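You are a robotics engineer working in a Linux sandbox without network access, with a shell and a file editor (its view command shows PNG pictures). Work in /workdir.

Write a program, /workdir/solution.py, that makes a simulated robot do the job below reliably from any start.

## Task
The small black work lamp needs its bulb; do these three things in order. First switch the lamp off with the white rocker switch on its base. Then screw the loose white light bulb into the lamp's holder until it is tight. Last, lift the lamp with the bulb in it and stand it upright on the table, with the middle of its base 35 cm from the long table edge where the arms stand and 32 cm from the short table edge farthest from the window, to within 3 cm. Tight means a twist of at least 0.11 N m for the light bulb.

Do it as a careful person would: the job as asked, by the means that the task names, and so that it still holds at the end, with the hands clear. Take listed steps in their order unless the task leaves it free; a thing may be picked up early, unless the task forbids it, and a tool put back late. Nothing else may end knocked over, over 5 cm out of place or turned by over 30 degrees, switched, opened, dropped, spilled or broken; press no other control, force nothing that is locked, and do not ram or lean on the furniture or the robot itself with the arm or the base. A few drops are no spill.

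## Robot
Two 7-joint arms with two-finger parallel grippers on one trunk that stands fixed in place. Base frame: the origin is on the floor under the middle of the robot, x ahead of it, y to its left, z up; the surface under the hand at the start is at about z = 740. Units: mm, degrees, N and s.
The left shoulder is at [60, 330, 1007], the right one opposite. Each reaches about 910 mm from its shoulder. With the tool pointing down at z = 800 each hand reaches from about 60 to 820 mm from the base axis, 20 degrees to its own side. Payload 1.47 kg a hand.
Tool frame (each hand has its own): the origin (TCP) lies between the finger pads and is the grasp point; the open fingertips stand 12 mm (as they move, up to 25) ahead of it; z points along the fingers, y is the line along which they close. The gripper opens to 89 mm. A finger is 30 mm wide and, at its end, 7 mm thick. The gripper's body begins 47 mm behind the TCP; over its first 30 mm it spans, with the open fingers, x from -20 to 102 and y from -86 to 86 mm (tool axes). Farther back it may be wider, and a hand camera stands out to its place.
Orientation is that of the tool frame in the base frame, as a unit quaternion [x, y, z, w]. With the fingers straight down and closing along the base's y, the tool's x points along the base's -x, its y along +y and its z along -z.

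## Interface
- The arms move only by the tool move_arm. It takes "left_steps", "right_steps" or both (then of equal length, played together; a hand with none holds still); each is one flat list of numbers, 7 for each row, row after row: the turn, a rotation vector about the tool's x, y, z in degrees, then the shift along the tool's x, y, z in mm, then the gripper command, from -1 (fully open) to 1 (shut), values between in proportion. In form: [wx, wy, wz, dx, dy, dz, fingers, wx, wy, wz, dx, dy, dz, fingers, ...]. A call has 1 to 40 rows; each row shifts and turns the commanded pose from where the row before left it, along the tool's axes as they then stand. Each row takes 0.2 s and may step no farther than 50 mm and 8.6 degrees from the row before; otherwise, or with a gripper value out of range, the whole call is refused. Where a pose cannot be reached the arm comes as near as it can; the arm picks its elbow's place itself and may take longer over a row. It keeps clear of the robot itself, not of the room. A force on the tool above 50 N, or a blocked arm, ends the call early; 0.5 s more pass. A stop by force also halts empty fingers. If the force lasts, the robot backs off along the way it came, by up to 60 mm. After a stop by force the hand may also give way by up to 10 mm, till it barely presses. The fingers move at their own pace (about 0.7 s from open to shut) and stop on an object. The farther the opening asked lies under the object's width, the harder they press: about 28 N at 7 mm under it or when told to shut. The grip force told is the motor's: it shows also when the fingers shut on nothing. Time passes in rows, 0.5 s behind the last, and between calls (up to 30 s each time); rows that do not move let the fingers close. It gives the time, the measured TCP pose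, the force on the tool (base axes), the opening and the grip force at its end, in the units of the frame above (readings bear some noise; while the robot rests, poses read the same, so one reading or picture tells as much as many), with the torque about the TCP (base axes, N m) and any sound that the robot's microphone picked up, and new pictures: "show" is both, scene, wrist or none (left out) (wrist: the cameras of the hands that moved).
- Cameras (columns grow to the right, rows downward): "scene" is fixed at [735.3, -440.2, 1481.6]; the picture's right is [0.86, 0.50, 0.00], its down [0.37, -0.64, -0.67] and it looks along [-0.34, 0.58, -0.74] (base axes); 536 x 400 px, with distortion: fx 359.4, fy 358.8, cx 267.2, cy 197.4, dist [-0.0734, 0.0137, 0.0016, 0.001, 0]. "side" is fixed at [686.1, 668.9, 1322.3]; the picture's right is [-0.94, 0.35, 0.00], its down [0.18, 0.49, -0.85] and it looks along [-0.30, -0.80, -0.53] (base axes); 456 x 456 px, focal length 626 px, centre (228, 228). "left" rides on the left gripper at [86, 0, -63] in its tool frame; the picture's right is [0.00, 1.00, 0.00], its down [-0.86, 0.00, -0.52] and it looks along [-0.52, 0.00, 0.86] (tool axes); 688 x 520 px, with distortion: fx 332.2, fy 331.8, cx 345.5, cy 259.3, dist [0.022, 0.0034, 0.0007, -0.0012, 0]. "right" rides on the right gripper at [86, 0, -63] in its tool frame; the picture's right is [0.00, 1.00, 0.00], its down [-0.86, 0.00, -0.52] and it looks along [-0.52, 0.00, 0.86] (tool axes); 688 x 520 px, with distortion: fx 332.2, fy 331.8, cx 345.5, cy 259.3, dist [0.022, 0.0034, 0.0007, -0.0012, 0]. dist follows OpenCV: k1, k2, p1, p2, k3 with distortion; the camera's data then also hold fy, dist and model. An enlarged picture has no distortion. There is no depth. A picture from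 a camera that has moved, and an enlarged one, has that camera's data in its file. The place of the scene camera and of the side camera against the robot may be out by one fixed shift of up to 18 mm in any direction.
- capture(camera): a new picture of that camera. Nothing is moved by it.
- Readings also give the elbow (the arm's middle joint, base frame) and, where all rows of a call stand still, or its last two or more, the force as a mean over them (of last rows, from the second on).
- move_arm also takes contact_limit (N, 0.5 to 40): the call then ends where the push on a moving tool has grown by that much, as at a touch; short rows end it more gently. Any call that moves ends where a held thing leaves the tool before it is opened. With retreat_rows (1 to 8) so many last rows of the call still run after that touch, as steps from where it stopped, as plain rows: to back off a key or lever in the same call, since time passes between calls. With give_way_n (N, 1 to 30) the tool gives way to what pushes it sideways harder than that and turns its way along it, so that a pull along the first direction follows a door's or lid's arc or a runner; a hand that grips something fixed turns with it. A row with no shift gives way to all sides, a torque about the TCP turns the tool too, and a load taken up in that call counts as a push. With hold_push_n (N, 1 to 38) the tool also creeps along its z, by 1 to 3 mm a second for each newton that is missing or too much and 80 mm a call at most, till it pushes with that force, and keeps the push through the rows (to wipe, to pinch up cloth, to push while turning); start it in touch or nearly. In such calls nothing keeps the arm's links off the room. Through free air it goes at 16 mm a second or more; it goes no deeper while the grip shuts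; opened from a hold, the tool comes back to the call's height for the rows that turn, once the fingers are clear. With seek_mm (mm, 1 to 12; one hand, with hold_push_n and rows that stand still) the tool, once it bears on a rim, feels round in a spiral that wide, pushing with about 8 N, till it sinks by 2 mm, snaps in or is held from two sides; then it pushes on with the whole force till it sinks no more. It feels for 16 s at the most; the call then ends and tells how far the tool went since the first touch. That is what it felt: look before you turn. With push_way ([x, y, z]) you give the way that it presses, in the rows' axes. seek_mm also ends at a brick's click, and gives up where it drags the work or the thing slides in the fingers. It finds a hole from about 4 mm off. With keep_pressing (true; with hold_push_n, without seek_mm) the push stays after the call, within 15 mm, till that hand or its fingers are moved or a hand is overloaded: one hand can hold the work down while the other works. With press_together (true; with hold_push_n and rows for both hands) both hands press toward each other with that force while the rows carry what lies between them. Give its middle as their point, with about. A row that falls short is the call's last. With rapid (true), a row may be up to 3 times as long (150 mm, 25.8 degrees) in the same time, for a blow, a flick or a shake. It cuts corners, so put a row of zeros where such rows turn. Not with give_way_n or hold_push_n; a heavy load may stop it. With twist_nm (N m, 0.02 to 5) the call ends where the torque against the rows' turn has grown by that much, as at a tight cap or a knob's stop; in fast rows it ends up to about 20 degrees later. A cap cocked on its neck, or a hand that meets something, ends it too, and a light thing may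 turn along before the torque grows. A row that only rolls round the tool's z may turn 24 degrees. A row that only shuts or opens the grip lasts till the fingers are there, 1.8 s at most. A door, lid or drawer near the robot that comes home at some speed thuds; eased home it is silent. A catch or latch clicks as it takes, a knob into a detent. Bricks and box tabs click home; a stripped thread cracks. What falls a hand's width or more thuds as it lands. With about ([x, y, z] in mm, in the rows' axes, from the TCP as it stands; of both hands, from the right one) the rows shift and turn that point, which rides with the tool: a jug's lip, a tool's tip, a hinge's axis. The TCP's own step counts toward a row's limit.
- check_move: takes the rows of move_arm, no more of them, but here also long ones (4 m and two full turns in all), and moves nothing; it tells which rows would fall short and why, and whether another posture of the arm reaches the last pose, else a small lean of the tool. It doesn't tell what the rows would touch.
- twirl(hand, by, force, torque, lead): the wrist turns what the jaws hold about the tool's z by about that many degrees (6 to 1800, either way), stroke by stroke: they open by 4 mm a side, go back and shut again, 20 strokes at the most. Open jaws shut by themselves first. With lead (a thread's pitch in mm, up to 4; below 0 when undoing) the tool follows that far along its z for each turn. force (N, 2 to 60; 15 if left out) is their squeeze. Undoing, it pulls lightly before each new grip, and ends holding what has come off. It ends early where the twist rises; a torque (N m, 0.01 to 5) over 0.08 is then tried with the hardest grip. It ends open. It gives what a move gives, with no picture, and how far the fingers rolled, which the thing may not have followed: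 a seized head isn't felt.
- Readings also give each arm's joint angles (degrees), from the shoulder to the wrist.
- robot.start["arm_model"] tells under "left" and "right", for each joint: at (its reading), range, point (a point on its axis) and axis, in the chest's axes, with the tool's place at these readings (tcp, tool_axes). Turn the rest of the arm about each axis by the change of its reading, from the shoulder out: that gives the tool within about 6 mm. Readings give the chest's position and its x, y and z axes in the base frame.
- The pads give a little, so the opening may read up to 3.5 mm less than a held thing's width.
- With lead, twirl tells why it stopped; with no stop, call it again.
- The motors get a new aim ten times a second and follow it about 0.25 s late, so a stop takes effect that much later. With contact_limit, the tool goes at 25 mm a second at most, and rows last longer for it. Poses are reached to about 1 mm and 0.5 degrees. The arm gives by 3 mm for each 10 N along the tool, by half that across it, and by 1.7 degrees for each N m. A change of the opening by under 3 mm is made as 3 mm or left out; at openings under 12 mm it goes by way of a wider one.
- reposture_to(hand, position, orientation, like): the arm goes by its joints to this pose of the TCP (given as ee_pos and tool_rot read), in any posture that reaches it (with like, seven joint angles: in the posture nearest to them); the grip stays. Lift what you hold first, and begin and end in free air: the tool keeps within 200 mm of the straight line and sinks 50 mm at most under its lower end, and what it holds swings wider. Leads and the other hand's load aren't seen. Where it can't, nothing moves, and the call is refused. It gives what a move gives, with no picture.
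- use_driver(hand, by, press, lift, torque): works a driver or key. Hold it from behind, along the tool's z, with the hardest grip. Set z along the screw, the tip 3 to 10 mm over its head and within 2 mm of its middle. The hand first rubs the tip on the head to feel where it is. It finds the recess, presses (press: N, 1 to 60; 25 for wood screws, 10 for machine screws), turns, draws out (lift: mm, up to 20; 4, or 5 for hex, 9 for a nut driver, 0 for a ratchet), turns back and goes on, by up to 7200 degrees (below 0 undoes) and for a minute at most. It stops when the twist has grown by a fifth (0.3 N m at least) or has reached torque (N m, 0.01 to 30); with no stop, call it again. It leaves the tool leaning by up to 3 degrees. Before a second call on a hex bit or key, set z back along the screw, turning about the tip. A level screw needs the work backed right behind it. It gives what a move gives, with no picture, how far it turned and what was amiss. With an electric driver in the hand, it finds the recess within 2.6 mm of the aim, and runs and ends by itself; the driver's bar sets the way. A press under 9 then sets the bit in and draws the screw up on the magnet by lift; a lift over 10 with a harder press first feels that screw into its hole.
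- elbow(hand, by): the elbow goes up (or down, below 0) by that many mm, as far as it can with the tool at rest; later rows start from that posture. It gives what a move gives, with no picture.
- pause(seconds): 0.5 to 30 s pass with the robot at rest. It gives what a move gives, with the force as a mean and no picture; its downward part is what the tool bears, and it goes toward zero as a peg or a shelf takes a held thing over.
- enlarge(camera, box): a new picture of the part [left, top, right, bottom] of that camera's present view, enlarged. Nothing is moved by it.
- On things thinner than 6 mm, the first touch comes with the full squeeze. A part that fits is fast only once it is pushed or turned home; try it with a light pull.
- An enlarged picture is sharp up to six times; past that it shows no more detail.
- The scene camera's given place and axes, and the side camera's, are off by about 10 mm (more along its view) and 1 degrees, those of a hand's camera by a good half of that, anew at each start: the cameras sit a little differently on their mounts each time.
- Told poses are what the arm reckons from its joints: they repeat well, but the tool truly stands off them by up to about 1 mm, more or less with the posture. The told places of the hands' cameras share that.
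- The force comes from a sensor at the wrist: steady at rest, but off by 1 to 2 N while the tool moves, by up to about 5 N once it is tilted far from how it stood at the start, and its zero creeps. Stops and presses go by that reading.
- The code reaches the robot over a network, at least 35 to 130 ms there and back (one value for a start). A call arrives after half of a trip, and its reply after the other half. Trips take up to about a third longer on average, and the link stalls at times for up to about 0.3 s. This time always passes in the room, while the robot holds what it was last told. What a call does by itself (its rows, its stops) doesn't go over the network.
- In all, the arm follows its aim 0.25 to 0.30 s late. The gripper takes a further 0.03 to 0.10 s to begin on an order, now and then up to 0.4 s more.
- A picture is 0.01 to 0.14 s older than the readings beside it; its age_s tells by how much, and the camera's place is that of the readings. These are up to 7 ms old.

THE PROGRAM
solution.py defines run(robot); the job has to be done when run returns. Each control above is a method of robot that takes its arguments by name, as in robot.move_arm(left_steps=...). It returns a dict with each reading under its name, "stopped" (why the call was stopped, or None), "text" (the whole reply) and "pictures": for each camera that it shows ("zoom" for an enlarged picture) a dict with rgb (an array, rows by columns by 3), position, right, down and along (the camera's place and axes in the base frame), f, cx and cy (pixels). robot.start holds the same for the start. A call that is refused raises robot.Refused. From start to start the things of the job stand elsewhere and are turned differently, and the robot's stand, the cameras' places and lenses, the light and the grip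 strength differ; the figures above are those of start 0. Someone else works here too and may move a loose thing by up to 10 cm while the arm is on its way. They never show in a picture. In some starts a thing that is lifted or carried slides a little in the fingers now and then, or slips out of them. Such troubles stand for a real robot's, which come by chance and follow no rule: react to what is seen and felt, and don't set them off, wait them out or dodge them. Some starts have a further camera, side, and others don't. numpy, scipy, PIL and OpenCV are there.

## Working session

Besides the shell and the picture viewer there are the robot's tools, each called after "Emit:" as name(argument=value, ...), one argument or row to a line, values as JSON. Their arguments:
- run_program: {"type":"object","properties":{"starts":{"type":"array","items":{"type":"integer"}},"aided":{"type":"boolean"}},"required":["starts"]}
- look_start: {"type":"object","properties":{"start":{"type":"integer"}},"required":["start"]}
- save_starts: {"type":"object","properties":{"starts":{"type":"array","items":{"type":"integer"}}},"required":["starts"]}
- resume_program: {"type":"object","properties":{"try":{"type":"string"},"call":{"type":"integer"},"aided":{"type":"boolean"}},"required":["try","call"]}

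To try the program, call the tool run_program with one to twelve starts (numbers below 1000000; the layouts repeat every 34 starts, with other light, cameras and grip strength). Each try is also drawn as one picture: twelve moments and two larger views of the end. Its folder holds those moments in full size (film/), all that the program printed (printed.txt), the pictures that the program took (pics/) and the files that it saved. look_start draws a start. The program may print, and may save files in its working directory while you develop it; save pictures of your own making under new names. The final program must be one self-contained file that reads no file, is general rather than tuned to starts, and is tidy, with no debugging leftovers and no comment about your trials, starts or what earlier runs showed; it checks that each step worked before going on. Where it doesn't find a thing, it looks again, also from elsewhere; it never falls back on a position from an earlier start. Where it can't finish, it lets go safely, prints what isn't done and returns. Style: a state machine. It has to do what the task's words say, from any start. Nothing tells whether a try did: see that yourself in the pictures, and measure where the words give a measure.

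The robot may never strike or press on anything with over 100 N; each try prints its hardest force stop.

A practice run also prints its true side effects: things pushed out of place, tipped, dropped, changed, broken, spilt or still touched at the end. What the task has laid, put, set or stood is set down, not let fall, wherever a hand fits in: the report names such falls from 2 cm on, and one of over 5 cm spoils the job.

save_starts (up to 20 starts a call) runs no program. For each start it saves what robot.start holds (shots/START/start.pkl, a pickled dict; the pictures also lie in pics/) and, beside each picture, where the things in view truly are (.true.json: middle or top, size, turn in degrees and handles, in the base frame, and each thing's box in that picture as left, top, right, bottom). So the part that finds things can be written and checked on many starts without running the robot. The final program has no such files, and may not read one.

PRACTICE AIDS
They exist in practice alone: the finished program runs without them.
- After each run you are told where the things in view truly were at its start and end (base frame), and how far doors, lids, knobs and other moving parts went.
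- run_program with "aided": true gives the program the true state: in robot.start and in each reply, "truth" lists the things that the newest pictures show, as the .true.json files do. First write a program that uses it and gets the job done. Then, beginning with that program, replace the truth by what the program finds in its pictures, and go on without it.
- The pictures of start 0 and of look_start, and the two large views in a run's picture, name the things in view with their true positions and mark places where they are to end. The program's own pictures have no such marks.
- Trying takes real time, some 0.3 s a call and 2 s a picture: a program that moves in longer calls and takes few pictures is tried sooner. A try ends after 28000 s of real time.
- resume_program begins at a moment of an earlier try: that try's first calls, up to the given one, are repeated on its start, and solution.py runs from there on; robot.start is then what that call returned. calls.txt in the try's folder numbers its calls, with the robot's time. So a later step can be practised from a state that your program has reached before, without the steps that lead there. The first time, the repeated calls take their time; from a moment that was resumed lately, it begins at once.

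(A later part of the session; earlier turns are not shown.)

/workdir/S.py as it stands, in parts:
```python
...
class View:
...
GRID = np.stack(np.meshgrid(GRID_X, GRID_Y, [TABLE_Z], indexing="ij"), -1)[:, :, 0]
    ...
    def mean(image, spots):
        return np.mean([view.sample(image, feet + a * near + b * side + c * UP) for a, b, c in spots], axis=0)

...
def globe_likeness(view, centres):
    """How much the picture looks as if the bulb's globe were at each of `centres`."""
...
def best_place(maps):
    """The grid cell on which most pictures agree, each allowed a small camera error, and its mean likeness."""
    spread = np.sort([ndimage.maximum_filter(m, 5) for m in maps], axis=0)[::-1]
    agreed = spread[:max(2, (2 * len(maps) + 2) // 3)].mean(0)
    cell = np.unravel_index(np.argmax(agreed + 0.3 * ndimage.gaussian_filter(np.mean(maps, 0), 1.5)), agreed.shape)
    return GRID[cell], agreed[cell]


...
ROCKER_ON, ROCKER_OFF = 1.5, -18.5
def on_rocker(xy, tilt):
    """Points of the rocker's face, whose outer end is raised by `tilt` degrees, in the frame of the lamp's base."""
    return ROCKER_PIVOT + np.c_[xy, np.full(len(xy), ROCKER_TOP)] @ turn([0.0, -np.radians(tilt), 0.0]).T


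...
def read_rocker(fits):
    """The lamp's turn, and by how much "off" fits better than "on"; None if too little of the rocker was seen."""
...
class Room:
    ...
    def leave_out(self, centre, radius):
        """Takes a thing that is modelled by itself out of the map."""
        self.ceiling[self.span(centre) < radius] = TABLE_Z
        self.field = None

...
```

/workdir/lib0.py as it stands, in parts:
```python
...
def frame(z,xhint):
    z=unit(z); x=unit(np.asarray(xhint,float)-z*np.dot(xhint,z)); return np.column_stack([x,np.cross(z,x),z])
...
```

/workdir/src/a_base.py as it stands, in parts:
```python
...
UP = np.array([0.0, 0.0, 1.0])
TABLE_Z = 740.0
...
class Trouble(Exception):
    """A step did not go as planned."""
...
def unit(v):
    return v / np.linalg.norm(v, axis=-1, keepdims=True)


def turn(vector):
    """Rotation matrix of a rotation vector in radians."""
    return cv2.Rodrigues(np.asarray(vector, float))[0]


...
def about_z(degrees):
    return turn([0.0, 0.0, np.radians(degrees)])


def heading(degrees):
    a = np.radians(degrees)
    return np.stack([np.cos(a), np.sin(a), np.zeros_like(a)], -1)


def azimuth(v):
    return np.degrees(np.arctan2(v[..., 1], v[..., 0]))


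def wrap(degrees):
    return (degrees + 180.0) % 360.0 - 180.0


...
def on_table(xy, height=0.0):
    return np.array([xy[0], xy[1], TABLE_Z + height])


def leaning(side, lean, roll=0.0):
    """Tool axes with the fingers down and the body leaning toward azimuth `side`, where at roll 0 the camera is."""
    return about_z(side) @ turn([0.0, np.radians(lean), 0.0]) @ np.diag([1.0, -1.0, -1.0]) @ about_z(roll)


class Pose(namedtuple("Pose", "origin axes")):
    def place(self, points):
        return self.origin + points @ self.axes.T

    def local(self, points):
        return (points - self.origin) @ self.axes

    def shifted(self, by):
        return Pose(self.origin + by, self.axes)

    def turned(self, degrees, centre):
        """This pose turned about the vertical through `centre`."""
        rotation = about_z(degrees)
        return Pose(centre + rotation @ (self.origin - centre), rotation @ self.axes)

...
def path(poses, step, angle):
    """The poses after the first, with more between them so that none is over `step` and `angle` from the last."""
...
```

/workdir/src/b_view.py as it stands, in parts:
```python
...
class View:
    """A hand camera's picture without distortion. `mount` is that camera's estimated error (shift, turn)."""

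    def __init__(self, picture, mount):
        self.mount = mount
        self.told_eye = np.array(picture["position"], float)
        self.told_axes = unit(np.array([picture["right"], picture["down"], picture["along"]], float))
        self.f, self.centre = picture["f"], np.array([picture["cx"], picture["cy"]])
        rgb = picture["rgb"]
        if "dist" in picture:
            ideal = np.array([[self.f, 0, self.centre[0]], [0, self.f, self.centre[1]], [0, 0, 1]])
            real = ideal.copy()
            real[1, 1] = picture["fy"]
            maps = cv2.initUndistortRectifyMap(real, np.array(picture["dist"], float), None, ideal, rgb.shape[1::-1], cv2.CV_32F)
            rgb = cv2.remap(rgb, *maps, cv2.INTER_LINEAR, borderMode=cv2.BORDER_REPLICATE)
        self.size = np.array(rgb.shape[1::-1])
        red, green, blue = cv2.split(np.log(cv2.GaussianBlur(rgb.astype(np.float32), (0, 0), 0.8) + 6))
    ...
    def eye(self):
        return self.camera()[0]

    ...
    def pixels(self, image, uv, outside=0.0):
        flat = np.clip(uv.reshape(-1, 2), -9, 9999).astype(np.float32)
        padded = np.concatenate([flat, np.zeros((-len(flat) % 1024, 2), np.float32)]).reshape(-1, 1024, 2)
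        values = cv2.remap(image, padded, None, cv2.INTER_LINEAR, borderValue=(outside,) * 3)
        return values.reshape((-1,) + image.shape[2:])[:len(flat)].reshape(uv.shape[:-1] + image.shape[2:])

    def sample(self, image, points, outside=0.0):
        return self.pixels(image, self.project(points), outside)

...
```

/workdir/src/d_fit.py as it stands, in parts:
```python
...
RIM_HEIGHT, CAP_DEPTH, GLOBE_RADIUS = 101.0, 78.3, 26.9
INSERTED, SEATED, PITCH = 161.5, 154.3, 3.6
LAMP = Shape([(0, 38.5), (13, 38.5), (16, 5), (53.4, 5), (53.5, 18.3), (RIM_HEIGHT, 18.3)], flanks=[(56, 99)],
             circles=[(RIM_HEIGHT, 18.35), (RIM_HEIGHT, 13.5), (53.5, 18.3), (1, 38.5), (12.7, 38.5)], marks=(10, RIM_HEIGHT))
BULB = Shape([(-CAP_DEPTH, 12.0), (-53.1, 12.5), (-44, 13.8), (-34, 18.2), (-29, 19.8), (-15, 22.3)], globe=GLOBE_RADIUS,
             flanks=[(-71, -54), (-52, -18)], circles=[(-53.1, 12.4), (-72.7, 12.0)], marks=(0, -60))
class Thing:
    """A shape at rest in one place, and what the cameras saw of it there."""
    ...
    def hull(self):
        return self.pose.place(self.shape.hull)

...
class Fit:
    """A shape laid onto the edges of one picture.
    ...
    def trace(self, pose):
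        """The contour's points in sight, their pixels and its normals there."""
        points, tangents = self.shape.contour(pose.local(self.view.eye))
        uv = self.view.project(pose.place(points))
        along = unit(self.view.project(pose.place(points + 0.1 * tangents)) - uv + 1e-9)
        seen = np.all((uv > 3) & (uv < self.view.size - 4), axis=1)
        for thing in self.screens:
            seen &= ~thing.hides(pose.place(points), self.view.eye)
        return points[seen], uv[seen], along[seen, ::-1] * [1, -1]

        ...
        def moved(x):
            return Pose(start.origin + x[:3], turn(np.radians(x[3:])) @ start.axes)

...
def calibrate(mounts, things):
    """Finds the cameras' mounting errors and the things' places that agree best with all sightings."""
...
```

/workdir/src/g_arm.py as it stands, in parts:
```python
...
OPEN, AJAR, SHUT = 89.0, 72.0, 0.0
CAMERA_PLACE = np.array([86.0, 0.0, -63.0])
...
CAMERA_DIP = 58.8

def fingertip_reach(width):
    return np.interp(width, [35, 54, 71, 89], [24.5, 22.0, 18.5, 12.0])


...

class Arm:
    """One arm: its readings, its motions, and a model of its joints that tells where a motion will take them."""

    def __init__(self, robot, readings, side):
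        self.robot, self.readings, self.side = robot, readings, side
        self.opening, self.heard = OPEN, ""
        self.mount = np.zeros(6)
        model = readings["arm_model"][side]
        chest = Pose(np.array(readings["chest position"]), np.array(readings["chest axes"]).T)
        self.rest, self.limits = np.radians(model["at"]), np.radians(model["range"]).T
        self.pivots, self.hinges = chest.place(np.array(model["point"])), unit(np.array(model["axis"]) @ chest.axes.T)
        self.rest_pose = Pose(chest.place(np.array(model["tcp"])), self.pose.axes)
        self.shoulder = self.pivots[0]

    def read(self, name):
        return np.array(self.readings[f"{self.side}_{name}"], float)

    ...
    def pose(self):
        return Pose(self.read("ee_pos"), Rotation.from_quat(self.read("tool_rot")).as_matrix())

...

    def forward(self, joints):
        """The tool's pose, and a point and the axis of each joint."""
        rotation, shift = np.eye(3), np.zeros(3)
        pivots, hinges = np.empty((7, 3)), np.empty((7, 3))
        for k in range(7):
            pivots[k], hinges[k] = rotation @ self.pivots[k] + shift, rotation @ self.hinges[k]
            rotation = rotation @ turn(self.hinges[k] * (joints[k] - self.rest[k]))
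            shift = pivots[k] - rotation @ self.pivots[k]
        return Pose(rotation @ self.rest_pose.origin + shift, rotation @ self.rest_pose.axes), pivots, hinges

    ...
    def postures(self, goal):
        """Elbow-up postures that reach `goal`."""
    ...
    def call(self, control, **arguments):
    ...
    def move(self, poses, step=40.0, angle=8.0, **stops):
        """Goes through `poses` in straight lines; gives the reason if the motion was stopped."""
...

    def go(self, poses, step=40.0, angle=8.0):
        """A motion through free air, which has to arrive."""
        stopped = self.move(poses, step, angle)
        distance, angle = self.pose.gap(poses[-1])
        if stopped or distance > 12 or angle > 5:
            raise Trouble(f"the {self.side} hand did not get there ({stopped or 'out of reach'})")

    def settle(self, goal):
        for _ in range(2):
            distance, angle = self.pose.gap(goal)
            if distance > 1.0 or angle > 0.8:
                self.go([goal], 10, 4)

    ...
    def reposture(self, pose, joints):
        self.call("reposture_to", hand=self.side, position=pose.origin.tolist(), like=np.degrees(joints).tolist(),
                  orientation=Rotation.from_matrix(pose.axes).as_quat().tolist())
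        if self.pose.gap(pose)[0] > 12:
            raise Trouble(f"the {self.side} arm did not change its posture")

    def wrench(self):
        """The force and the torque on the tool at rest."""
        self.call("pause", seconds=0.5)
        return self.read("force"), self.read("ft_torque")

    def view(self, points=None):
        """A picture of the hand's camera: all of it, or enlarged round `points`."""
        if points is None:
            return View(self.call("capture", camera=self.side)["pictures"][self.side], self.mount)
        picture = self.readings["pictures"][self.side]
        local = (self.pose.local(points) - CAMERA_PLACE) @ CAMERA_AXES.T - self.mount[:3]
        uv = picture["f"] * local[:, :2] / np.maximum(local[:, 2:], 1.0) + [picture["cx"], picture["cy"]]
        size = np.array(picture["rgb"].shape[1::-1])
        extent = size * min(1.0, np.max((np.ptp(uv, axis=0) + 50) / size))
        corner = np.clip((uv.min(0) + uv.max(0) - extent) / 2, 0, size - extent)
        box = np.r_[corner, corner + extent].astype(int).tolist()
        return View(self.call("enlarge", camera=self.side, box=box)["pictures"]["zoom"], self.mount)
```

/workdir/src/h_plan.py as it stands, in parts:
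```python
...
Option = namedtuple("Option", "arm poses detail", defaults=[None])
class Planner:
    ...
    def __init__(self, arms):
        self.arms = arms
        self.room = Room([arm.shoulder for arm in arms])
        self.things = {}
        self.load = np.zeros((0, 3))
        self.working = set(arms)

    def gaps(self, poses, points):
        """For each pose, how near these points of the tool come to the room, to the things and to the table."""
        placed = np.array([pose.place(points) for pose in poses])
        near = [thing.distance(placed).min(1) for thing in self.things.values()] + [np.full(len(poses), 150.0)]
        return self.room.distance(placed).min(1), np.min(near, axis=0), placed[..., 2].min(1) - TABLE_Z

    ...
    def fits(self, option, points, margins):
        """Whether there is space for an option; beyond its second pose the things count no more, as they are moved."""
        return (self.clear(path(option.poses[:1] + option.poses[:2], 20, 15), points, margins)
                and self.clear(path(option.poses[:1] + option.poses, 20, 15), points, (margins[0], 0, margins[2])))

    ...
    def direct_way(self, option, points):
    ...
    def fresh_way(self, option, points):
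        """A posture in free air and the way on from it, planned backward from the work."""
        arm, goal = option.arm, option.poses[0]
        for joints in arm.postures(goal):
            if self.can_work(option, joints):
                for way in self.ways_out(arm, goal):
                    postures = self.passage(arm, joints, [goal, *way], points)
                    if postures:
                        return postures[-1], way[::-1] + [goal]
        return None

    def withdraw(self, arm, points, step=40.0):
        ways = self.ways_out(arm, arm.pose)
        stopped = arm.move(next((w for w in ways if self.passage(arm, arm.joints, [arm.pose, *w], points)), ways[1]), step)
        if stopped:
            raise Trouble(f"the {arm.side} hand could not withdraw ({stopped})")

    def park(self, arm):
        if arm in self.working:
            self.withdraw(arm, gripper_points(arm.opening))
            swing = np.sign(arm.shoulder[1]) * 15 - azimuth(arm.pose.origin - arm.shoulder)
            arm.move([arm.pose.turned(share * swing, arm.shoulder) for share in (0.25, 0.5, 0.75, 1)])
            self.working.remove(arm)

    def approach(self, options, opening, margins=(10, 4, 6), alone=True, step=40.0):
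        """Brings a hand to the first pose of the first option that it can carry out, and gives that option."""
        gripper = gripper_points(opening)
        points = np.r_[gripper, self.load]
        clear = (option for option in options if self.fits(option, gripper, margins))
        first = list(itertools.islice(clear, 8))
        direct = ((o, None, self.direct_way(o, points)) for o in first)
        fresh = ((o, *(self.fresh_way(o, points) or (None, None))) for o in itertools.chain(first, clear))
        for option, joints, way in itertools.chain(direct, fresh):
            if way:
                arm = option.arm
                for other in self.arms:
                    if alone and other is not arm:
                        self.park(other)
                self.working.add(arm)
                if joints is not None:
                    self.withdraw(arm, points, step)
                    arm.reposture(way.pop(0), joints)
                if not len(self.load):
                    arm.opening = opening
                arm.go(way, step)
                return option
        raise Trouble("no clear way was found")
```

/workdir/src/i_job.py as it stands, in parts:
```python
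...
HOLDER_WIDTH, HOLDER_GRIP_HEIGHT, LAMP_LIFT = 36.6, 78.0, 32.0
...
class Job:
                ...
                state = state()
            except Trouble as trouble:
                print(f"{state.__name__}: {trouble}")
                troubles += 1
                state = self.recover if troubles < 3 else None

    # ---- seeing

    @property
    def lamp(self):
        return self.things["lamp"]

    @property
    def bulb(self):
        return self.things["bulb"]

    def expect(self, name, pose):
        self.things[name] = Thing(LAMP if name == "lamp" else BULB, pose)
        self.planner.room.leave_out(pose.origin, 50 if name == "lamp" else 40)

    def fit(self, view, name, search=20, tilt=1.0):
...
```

```bash
cd /workdir && cp -r src src_018 && python - <<'P'
import re
def sub(f,a,b,n=1):
    s=open(f).read(); assert s.count(a)>=1,(f,a); open(f,'w').write(s.replace(a,b) if n==0 else s.replace(a,b,n))
# ---- view
f='src/b_view.py'
sub(f,'''    """A hand camera's picture without distortion. `mount` is that camera's estimated error (shift, turn)."""

    def __init__(self, picture, mount):
        self.mount = mount
''','''    """A hand camera's picture without distortion.

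    `mount` is that camera's estimated error (shift, turn); `hand` is the gripper, which hides a part of the scene.
    """

    def __init__(self, picture, mount, hand):
        self.mount, self.hand = mount, hand
''')
sub(f,"np.zeros((-len(flat) % 1024, 2), np.float32)","np.zeros((1024 - len(flat) % 1024, 2), np.float32)")
sub('src/d_fit.py',"for thing in self.screens:","for thing in (self.view.hand, *self.screens):")
# ---- arm
f='src/g_arm.py'
s=open(f).read()
a=s.index('def fingertip_reach'); b=s.index('class Arm:')
s=s[:a]+'''class Gripper:
    """The gripper at one opening, with its camera and the wrist, as boxes and as points all over them."""

    def __init__(self, width):
        self.reach = tip = np.interp(width, [35, 54, 71, 89], [24.5, 22.0, 18.5, 12.0])
        pad = width / 2
        finger = [(-15, 15, pad, pad + 6.5, tip - 40, tip, 10), (-8, 8, pad + 6, pad + 13, tip - 50, tip - 8, 10),
                  (-14, 14, pad + 6, pad + 27, -46, -20, 14)]
        body = [(-14, 14, 30, 50 + 0.41 * width, -68, -33, 14), (-25, 25, 0, 50, -80, -46, 13),
                (-35, 35, 0, 50, -150, -80, 25), (-55, -32, 0, 15, -118, -78, 20), (70, 108, 0, 15, -100, -62, 13),
                (37, 80, 0, 13, -125, -90, 22), (-35, 35, 0, 35, -290, -150, 35)]
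        half = np.concatenate([list(itertools.product(*(np.linspace(a, b, int(np.ceil((b - a) / box[6])) + 1)
                                                        for a, b in zip(box[0:6:2], box[1:6:2])))) for box in finger + body])
        self.points = np.unique(np.r_[half, half * [1, -1, 1]], axis=0)
        self.lows, self.highs = np.array(finger)[:, 0:6:2] - 1, np.array(finger)[:, 1:6:2] + 1

    def hides(self, points, eye):
        ray = points[:, None] + np.linspace(0, 1, 100)[:, None] * (eye - points)[:, None]
        ray[..., 1] = np.abs(ray[..., 1])
        return np.all((ray[..., None, :] > self.lows) & (ray[..., None, :] < self.highs), axis=-1).any((1, 2))


'''+s[b:]
open(f,'w').write(s)
sub(f,'''        self.opening, self.heard = OPEN, ""
''','''        self.opening, self.heard = OPEN, ""
        self.load = np.zeros((0, 3))
''')
sub(f,'''    def forward(self, joints):''','''    @property
    def hand(self):
        return Thing(Gripper(self.read("width")), self.pose)

    def forward(self, joints):''')
sub(f,'''    def go(self, poses, step=40.0, angle=8.0):
        """A motion through free air, which has to arrive."""
        stopped = self.move(poses, step, angle)
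''','''    def go(self, poses, step=40.0, angle=8.0, **stops):
        """A motion through free air, which has to arrive."""
        stopped = self.move(poses, step, angle, **stops)
''')
sub(f,'''    def settle(self, goal):
''','''    def creep(self, poses):
        """A slow motion close to things, which ends at a touch."""
        self.go(poses, 5, 5, contact_limit=12)

    def settle(self, goal):
''')
sub(f,'''    def wrench(self):
        """The force and the torque on the tool at rest."""
        self.call("pause", seconds=0.5)
        return self.read("force"), self.read("ft_torque")
''','''    def force_at_rest(self):
        self.call("pause", seconds=0.5)
        return self.read("force")
''')
sub(f,'["pictures"][self.side], self.mount)','["pictures"][self.side], self.mount, self.hand)')
sub(f,'["pictures"]["zoom"], self.mount)','["pictures"]["zoom"], self.mount, self.hand)')
# ---- planner
f='src/h_plan.py'
sub(f,"        self.load = np.zeros((0, 3))\n","")
s=open(f).read()
a=s.index('    def park(self, arm):')
s=s[:a]+'''    def park(self, arm):
        if arm in self.working:
            self.withdraw(arm, np.r_[arm.hand.shape.points, arm.load])
            swing = np.sign(arm.shoulder[1]) * 15 - azimuth(arm.pose.origin - arm.shoulder)
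            arm.move([arm.pose.turned(share * swing, arm.shoulder) for share in (0.25, 0.5, 0.75, 1)])
            self.working.remove(arm)

    def travel(self, arm, way, points, step):
        """Goes along `way`, and creeps at its end where that is low enough to meet a thing that was moved."""
        top = max((thing.hull[:, 2].max() for thing in self.things.values()), default=TABLE_Z)
        steps = path([arm.pose, *way], step, 8)
        low = len(list(itertools.takewhile(lambda pose: pose.place(points)[:, 2].min() < top + 10, steps[::-1])))
        if low < len(steps):
            arm.go(steps[:len(steps) - low], 1.1 * step, 8.5)
        if low:
            arm.creep(steps[-low:])

    def approach(self, options, opening, margins=(10, 4, 6), alone=True, step=40.0):
        """Brings a hand to the first pose of the first option that it can carry out, and gives that option."""
        gripper = Gripper(opening).points
        clear = (option for option in options if self.fits(option, gripper, margins))
        first = list(itertools.islice(clear, 8))
        direct = ((o, None, self.direct_way(o, np.r_[gripper, o.arm.load])) for o in first)
        fresh = ((o, *self.fresh_way(o, np.r_[gripper, o.arm.load])) for o in itertools.chain(first, clear))
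        for option, joints, way in itertools.chain(direct, fresh):
            if way:
                arm, points = option.arm, np.r_[gripper, option.arm.load]
                for other in self.arms:
                    if alone and other is not arm:
                        self.park(other)
                self.working.add(arm)
                if joints is not None:
                    self.withdraw(arm, points, step)
                    arm.reposture(way.pop(0), joints)
                if not len(arm.load):
                    arm.opening = opening
                self.travel(arm, way, points, step)
                return option
        raise Trouble("no clear way was found")
'''
s=s.replace('''                        return postures[-1], way[::-1] + [goal]
        return None
''','''                        return postures[-1], way[::-1] + [goal]
        return None, None
''')
open(f,'w').write(s)
P
cat > src/i_sight.py <<'P'


# ---------------------------------------------------------------- seeing

UPRIGHT = np.eye(3)
LYING_TILT = 78.3
STATIONS = [((300, 170, -15), (450, 160, 8)), ((250, 240, -25), (390, 140, -5))]


def looking(arm, target, side, dip, distance, roll):
    """The option of looking down at `target` from azimuth `side`, the camera rolled about its line of sight."""
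    sight = -heading(side) * np.cos(np.radians(dip)) - UP * np.sin(np.radians(dip))
    axes = turn(np.radians(roll) * sight) @ leaning(side, CAMERA_DIP - dip)
    return Option(arm, [Pose(target - distance * sight - axes @ CAMERA_PLACE, axes)])


def lying_poses(view, globe):
    """Likely poses of a bulb that lies on its side, from the way that its white neck points."""
    sides = np.arange(0.0, 360.0, 3.0)
    axes = np.array([about_z(side) @ turn([0.0, np.radians(LYING_TILT), 0.0]) for side in sides])
    neck = view.sample(view.pale, globe - np.arange(30.0, 52.0, 3.0)[:, None, None] * axes[:, :, 2]).mean(0)
    best = ndimage.gaussian_filter1d(neck, 5, mode="wrap").argmax()
    return [Pose(globe, axes[k % len(sides)]) for k in range(best - 8, best + 9, 2)]


class Sight:
    """What the cameras have found out about the lamp, the bulb and the room."""

    def __init__(self, arms, planner):
        self.arms, self.planner, self.things = arms, planner, planner.things
        self.views, self.surveyed, self.sighted = [], [], []
        self.looks, self.surveys = Counter(), 0
        self.yaw = 0.0
        for arm in arms:
            self.add(View(arm.readings["pictures"][arm.side], arm.mount, arm.hand))

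    @property
    def lamp(self):
        return self.things["lamp"]

    @property
    def bulb(self):
        return self.things["bulb"]

    def add(self, view):
        self.views.append(view)
        self.planner.room.add(view)

    def expect(self, name, pose):
        self.things[name] = Thing(LAMP if name == "lamp" else BULB, pose)
        self.planner.room.leave_out(pose.origin, 50 if name == "lamp" else 40)

    def expect_assembled(self, foot, height):
        self.expect("lamp", Pose(foot, UPRIGHT))
        self.expect("bulb", Pose(foot + height * UP, UPRIGHT))

    def survey(self, arms):
        """Looks over the table from four stations, from other ones every second time."""
        self.surveys += 1
        for (x, y, lean), sign in itertools.product(STATIONS[1 - self.surveys % 2], (1, -1)):
            arm = max(arms, key=lambda arm: sign * arm.shoulder[1])
            station = Pose(on_table((x, sign * y), 335), leaning(180, lean))
            self.planner.approach([Option(arm, [station])], OPEN, alone=len(arms) == 1)
            self.add(arm.view())
        self.surveyed = self.views[-4:]

    def look(self, arms, target, sides):
        """Brings one of the hands' cameras to look at `target` from one of the azimuths `sides`; gives that arm."""
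        options = [looking(arm, target, side, dip, distance, roll) for distance in (240, 300) for side in sides
                   for dip in (50, 58) for roll in (0, 30, -30) for arm in arms]
        arm = self.planner.approach(options, OPEN, margins=(20, 25, 25)).arm
        self.add(arm.view())
        return arm

    def look_at_lamp(self, arms, sides):
        return self.look(arms, self.lamp.pose.place(33 * UP), sides)

    def look_at_switch(self, arms):
        sides = sorted(range(90, 271, 15), key=lambda side: abs(abs(wrap(side - self.yaw)) - 70) + abs(side - 220) / 4)
        return self.look_at_lamp(arms, sides[:5])

    def measure_lamp(self, arm):
        """Measures the standing lamp from where the hand is, which also improves the cameras' calibration."""
        screens = [thing for thing in self.things.values() if thing is not self.lamp]
        fit = Fit(arm.view(self.lamp.hull), LAMP, [self.lamp.pose], 20, screens=screens)
        if fit.support < 0.6:
            raise Trouble("the lamp is not where it was expected")
        shift = (fit.pose.origin - self.lamp.pose.origin) * [1, 1, 0]
        if self.looks[arm] >= 2 and np.linalg.norm(shift) > 4:
            self.expect("lamp", self.lamp.pose.shifted(shift))
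        if not self.lamp.sightings:
            self.sighted.append(self.lamp)
        self.lamp.sightings.append(fit)
        self.looks[arm] += 1
        calibrate([each.mount for each in self.arms], self.sighted)
        return fit

    def read_switch(self, fits):
        """Notes how the lamp is turned, and gives how much its rocker looks switched off."""
        reading = read_rocker(fits)
        if not reading:
            raise Trouble("the switch was not seen")
        self.yaw += wrap(reading[0] - self.yaw)
        return reading[1]

    def measure_bulb(self, view, guesses, search):
        """Measures the bulb while it is out of the lamp, on the table or in the hand."""
        fit = Fit(view, BULB, guesses, search, 5.0, [self.lamp])
        if fit.support < 0.55:
            raise Trouble("the bulb is not where it was expected")
        return fit.pose

    def find_bulb(self):
        """Finds the loose bulb, standing or lying, in the last survey and measures it from near by."""
        found = [(*best_place([globe_likeness(view, GRID + height * UP) for view in self.surveyed]), height)
                 for height in (CAP_DEPTH, GLOBE_RADIUS)]
        foot, likeness, height = max(found, key=lambda place: place[1])
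        if likeness < 0.3:
            raise Trouble("the bulb was not found")
        globe = foot + height * UP
        self.expect("bulb", Pose(globe, UPRIGHT))
        arm = self.look(self.arms, globe, sorted(range(120, 271, 15), key=lambda side: abs(side - 225)))
        view = arm.view(on_table(globe) + np.r_[80 * heading(np.arange(0, 360, 45.0)), [110 * UP]])
        self.expect("bulb", self.measure_bulb(view, [self.bulb.pose] if height == CAP_DEPTH else lying_poses(view, globe), 12))

    def measure_assembled(self, arm):
        """Measures the lamp with the bulb in its holder; gives the lamp's fit and the height of the globe."""
        view = arm.view(np.r_[self.lamp.hull, self.bulb.hull])
        lamp = Fit(view, LAMP, [self.lamp.pose], 15, screens=[self.bulb])
        if lamp.support < 0.55:
            raise Trouble("the lamp is not where it was expected")
        guess = Pose(lamp.pose.place((self.bulb.pose.origin[2] - TABLE_Z) * UP), UPRIGHT)
        bulb = Fit(view, BULB, [guess], 8, 2.0, [Thing(LAMP, lamp.pose)])
        if bulb.support < 0.5:
            raise Trouble("the bulb is not in the holder")
        height = lamp.pose.local(bulb.pose.place(-45 * UP))[2] + 45
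        foot = on_table(lamp.pose.place(HOLDER_GRIP_HEIGHT * UP))
        self.expect_assembled(foot if np.linalg.norm(foot - self.lamp.pose.origin) > 2.5 else self.lamp.pose.origin, height)
        return lamp, height
P
git mv 2>/dev/null; mv src/i_job.py src/k_job.py
sed -i 's/^INSERTED, SEATED, PITCH = 161.5, 154.3, 3.6/INSERTED, SEATED, PITCH = 161.5, 154.3, 3.6\nHOLDER_WIDTH, HOLDER_GRIP_HEIGHT = 36.6, 78.0/' src/d_fit.py
cat > src/j_options.py <<'P'


# ---------------------------------------------------------------- ways of doing the steps

SIDES = 240, 210, 270, 180, 150, 120, 90
HOVER_HEIGHT = RIM_HEIGHT + CAP_DEPTH + 6
LAMP_LIFT = 32.0
Stroke = namedtuple("Stroke", "lean side span")


def press_options(planner, arms, foot, yaw):
    """Tool poses in which the lowest edge of the shut fingertips holds the rocker's outer end down, best first."""
    spot, ahead, beside = Pose(foot, about_z(yaw)).place(on_rocker([(5.3, 0), (6.3, 0), (5.3, 1)], ROCKER_OFF))
    normal = np.cross(ahead - spot, beside - spot)
    gripper = Gripper(SHUT)
    tip = np.array([(x, y, gripper.reach) for x in (-15, 15) for y in (-6.5, 6.5)])
    backs = tip * [0.55, 2, 1] - 8 * UP
    poses, costs = [], []
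    for side, lean, roll in itertools.product(range(0, 360, 10), (20, 30, 40, 50), range(-180, 180, 15)):
        axes = leaning(side, lean, roll)
        heights = tip @ axes.T @ normal
        weights = np.exp(heights.min() - heights)
        proud = (backs @ axes.T @ normal).min() - heights.min()
        if proud > -0.5:
            poses.append(Pose(spot - axes @ (weights @ tip / weights.sum()), axes))
            costs.append(lean / 60 - 0.3 * np.cos(np.radians(side - 180)) - 0.2 * min(weights.sum(), 2) - 0.3 * min(proud, 2.5))
    body = gripper.points[gripper.points[:, 2] < 5]
    room, things, _ = np.minimum(*(planner.gaps([pose.shifted(up * UP) for pose in poses], body) for up in (0, 15)))
    merit = np.minimum(room, 45) / 25 + np.minimum(things, 13) / 5 - costs
    return [Option(arm, [poses[k].shifted(45 * UP - 65 * poses[k].axes[:, 2]), poses[k]])
            for k in np.argsort(-merit) if things[k] >= 5 for arm in arms]


def holding(held, globe, side):
    """The tool pose that has the bulb, `held` in the tool frame, upright at `globe`, the camera at azimuth `side`."""
    down = -held.axes[:, 2]
    outward = unit(CAMERA_PLACE - (CAMERA_PLACE @ down) * down)
    axes = about_z(side) @ np.array([outward, np.cross(-down, outward), -down])
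    return Pose(globe - axes @ held.origin, axes)


def insertion(held, foot, side):
    return [holding(held, foot + height * UP, side) for height in (HOVER_HEIGHT + 20, INSERTED)]


def pick_options(arms, bulb, foot):
    """Holds on the globe with which the cap can be lowered into the lamp at `foot`."""
    standing = bulb.axes[2, 2] > 0.9
    if standing:
        grasps = [Pose(bulb.origin, leaning(side, lean)) for lean in (20, 30) for side in SIDES]
    else:
        sides = azimuth(bulb.axes[:, 2]) + np.array([0, 15, -15, 30, -30])
        grasps = [Pose(bulb.origin + 5 * UP, leaning(side, lean, 180)) for side in sides for lean in (45, 35, 25, 15)]
    for grasp, arm in itertools.product(grasps, arms):
        poses = [grasp.shifted(-80 * grasp.axes[:, 2]), grasp, Pose(on_table(bulb.origin, HOVER_HEIGHT + 20), grasp.axes)]
        onward = insertion(grasp.relative(bulb), foot, azimuth(grasp.axes[:, 0])) if standing else []
        yield Option(arm, poses + onward)


def swing(stroke, globe):
    return [Pose(globe, leaning(stroke.side - turned, stroke.lean)) for turned in (0, stroke.span)]


def stroke_options(planner, arms, globe):
    """Swings of a leaning hand about the lamp's axis that are clear of the room, best first."""
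    sides, found = np.arange(60, 301, 10), []
    for lean in (20, 30):
        room = planner.gaps([Pose(globe, leaning(side, lean)) for side in sides], Gripper(AJAR).points)[0]
        for (rank, arm), span, k in itertools.product(enumerate(arms), (140, 110, 80, 60), range(len(sides))):
            if k >= span // 10:
                merit = min(room[k - span // 10:k + 1].min(), 40) / 20 + span / 100 - lean / 50
                found.append((merit - abs(sides[k] - span / 2 - 220) / 300 - rank / 2, arm, Stroke(lean, sides[k], span)))
    for _, arm, stroke in sorted(found, key=lambda entry: -entry[0]):
        yield Option(arm, swing(stroke, globe), stroke)


def stepped_back(pose):
    return pose.shifted(-80 * unit(pose.axes[:, 2] * [1, 1, 0]))


def carry_options(arms, foot, goal, winding):
    """Ways to carry the lamp by its holder while turning it by `winding`, which unwinds the cord from its base.

    Where one hold can't turn it far enough, the lamp goes only as far as the cord that is still wound allows.
    """
    most = max(abs(winding) - 25, 0)
    for amount in np.linspace(most, min(most, 40), 1 + int(most // 30)):
        degrees = np.sign(winding) * amount
        shortfall = max(abs(winding - degrees) - 60, 0) / max(np.linalg.norm(goal - foot), 1)
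        shift = (goal - foot) * max(1 - shortfall, 0)
        for middle, lean, arm in itertools.product((180, 190, 170, 200, 160, 215, 145, 230, 130, 250, 110), (55, 65), arms):
            take = Pose(foot + HOLDER_GRIP_HEIGHT * UP, leaning(middle - degrees / 2, lean))
            way = [take.turned(t * degrees, foot).shifted(t * t * shift + LAMP_LIFT * UP) for t in np.linspace(0, 1, 7)]
            put = way[-1].shifted(-LAMP_LIFT * UP)
            yield Option(arm, [stepped_back(take), take, *way, put, stepped_back(put)])
P
python - <<'P'
f='/workdir/src/a_base.py'; s=open(f).read()
s=s.replace('''    def shifted(self, by):''','''    def relative(self, other):
        """The pose `other` in this frame."""
        return Pose(self.local(other.origin), self.axes.T @ other.axes)

    def absolute(self, other):
        """The pose that is `other` in this frame."""
        return Pose(self.place(other.origin), self.axes @ other.axes)

    def shifted(self, by):''')
open(f,'w').write(s)
P
```

```text
(no output)
```

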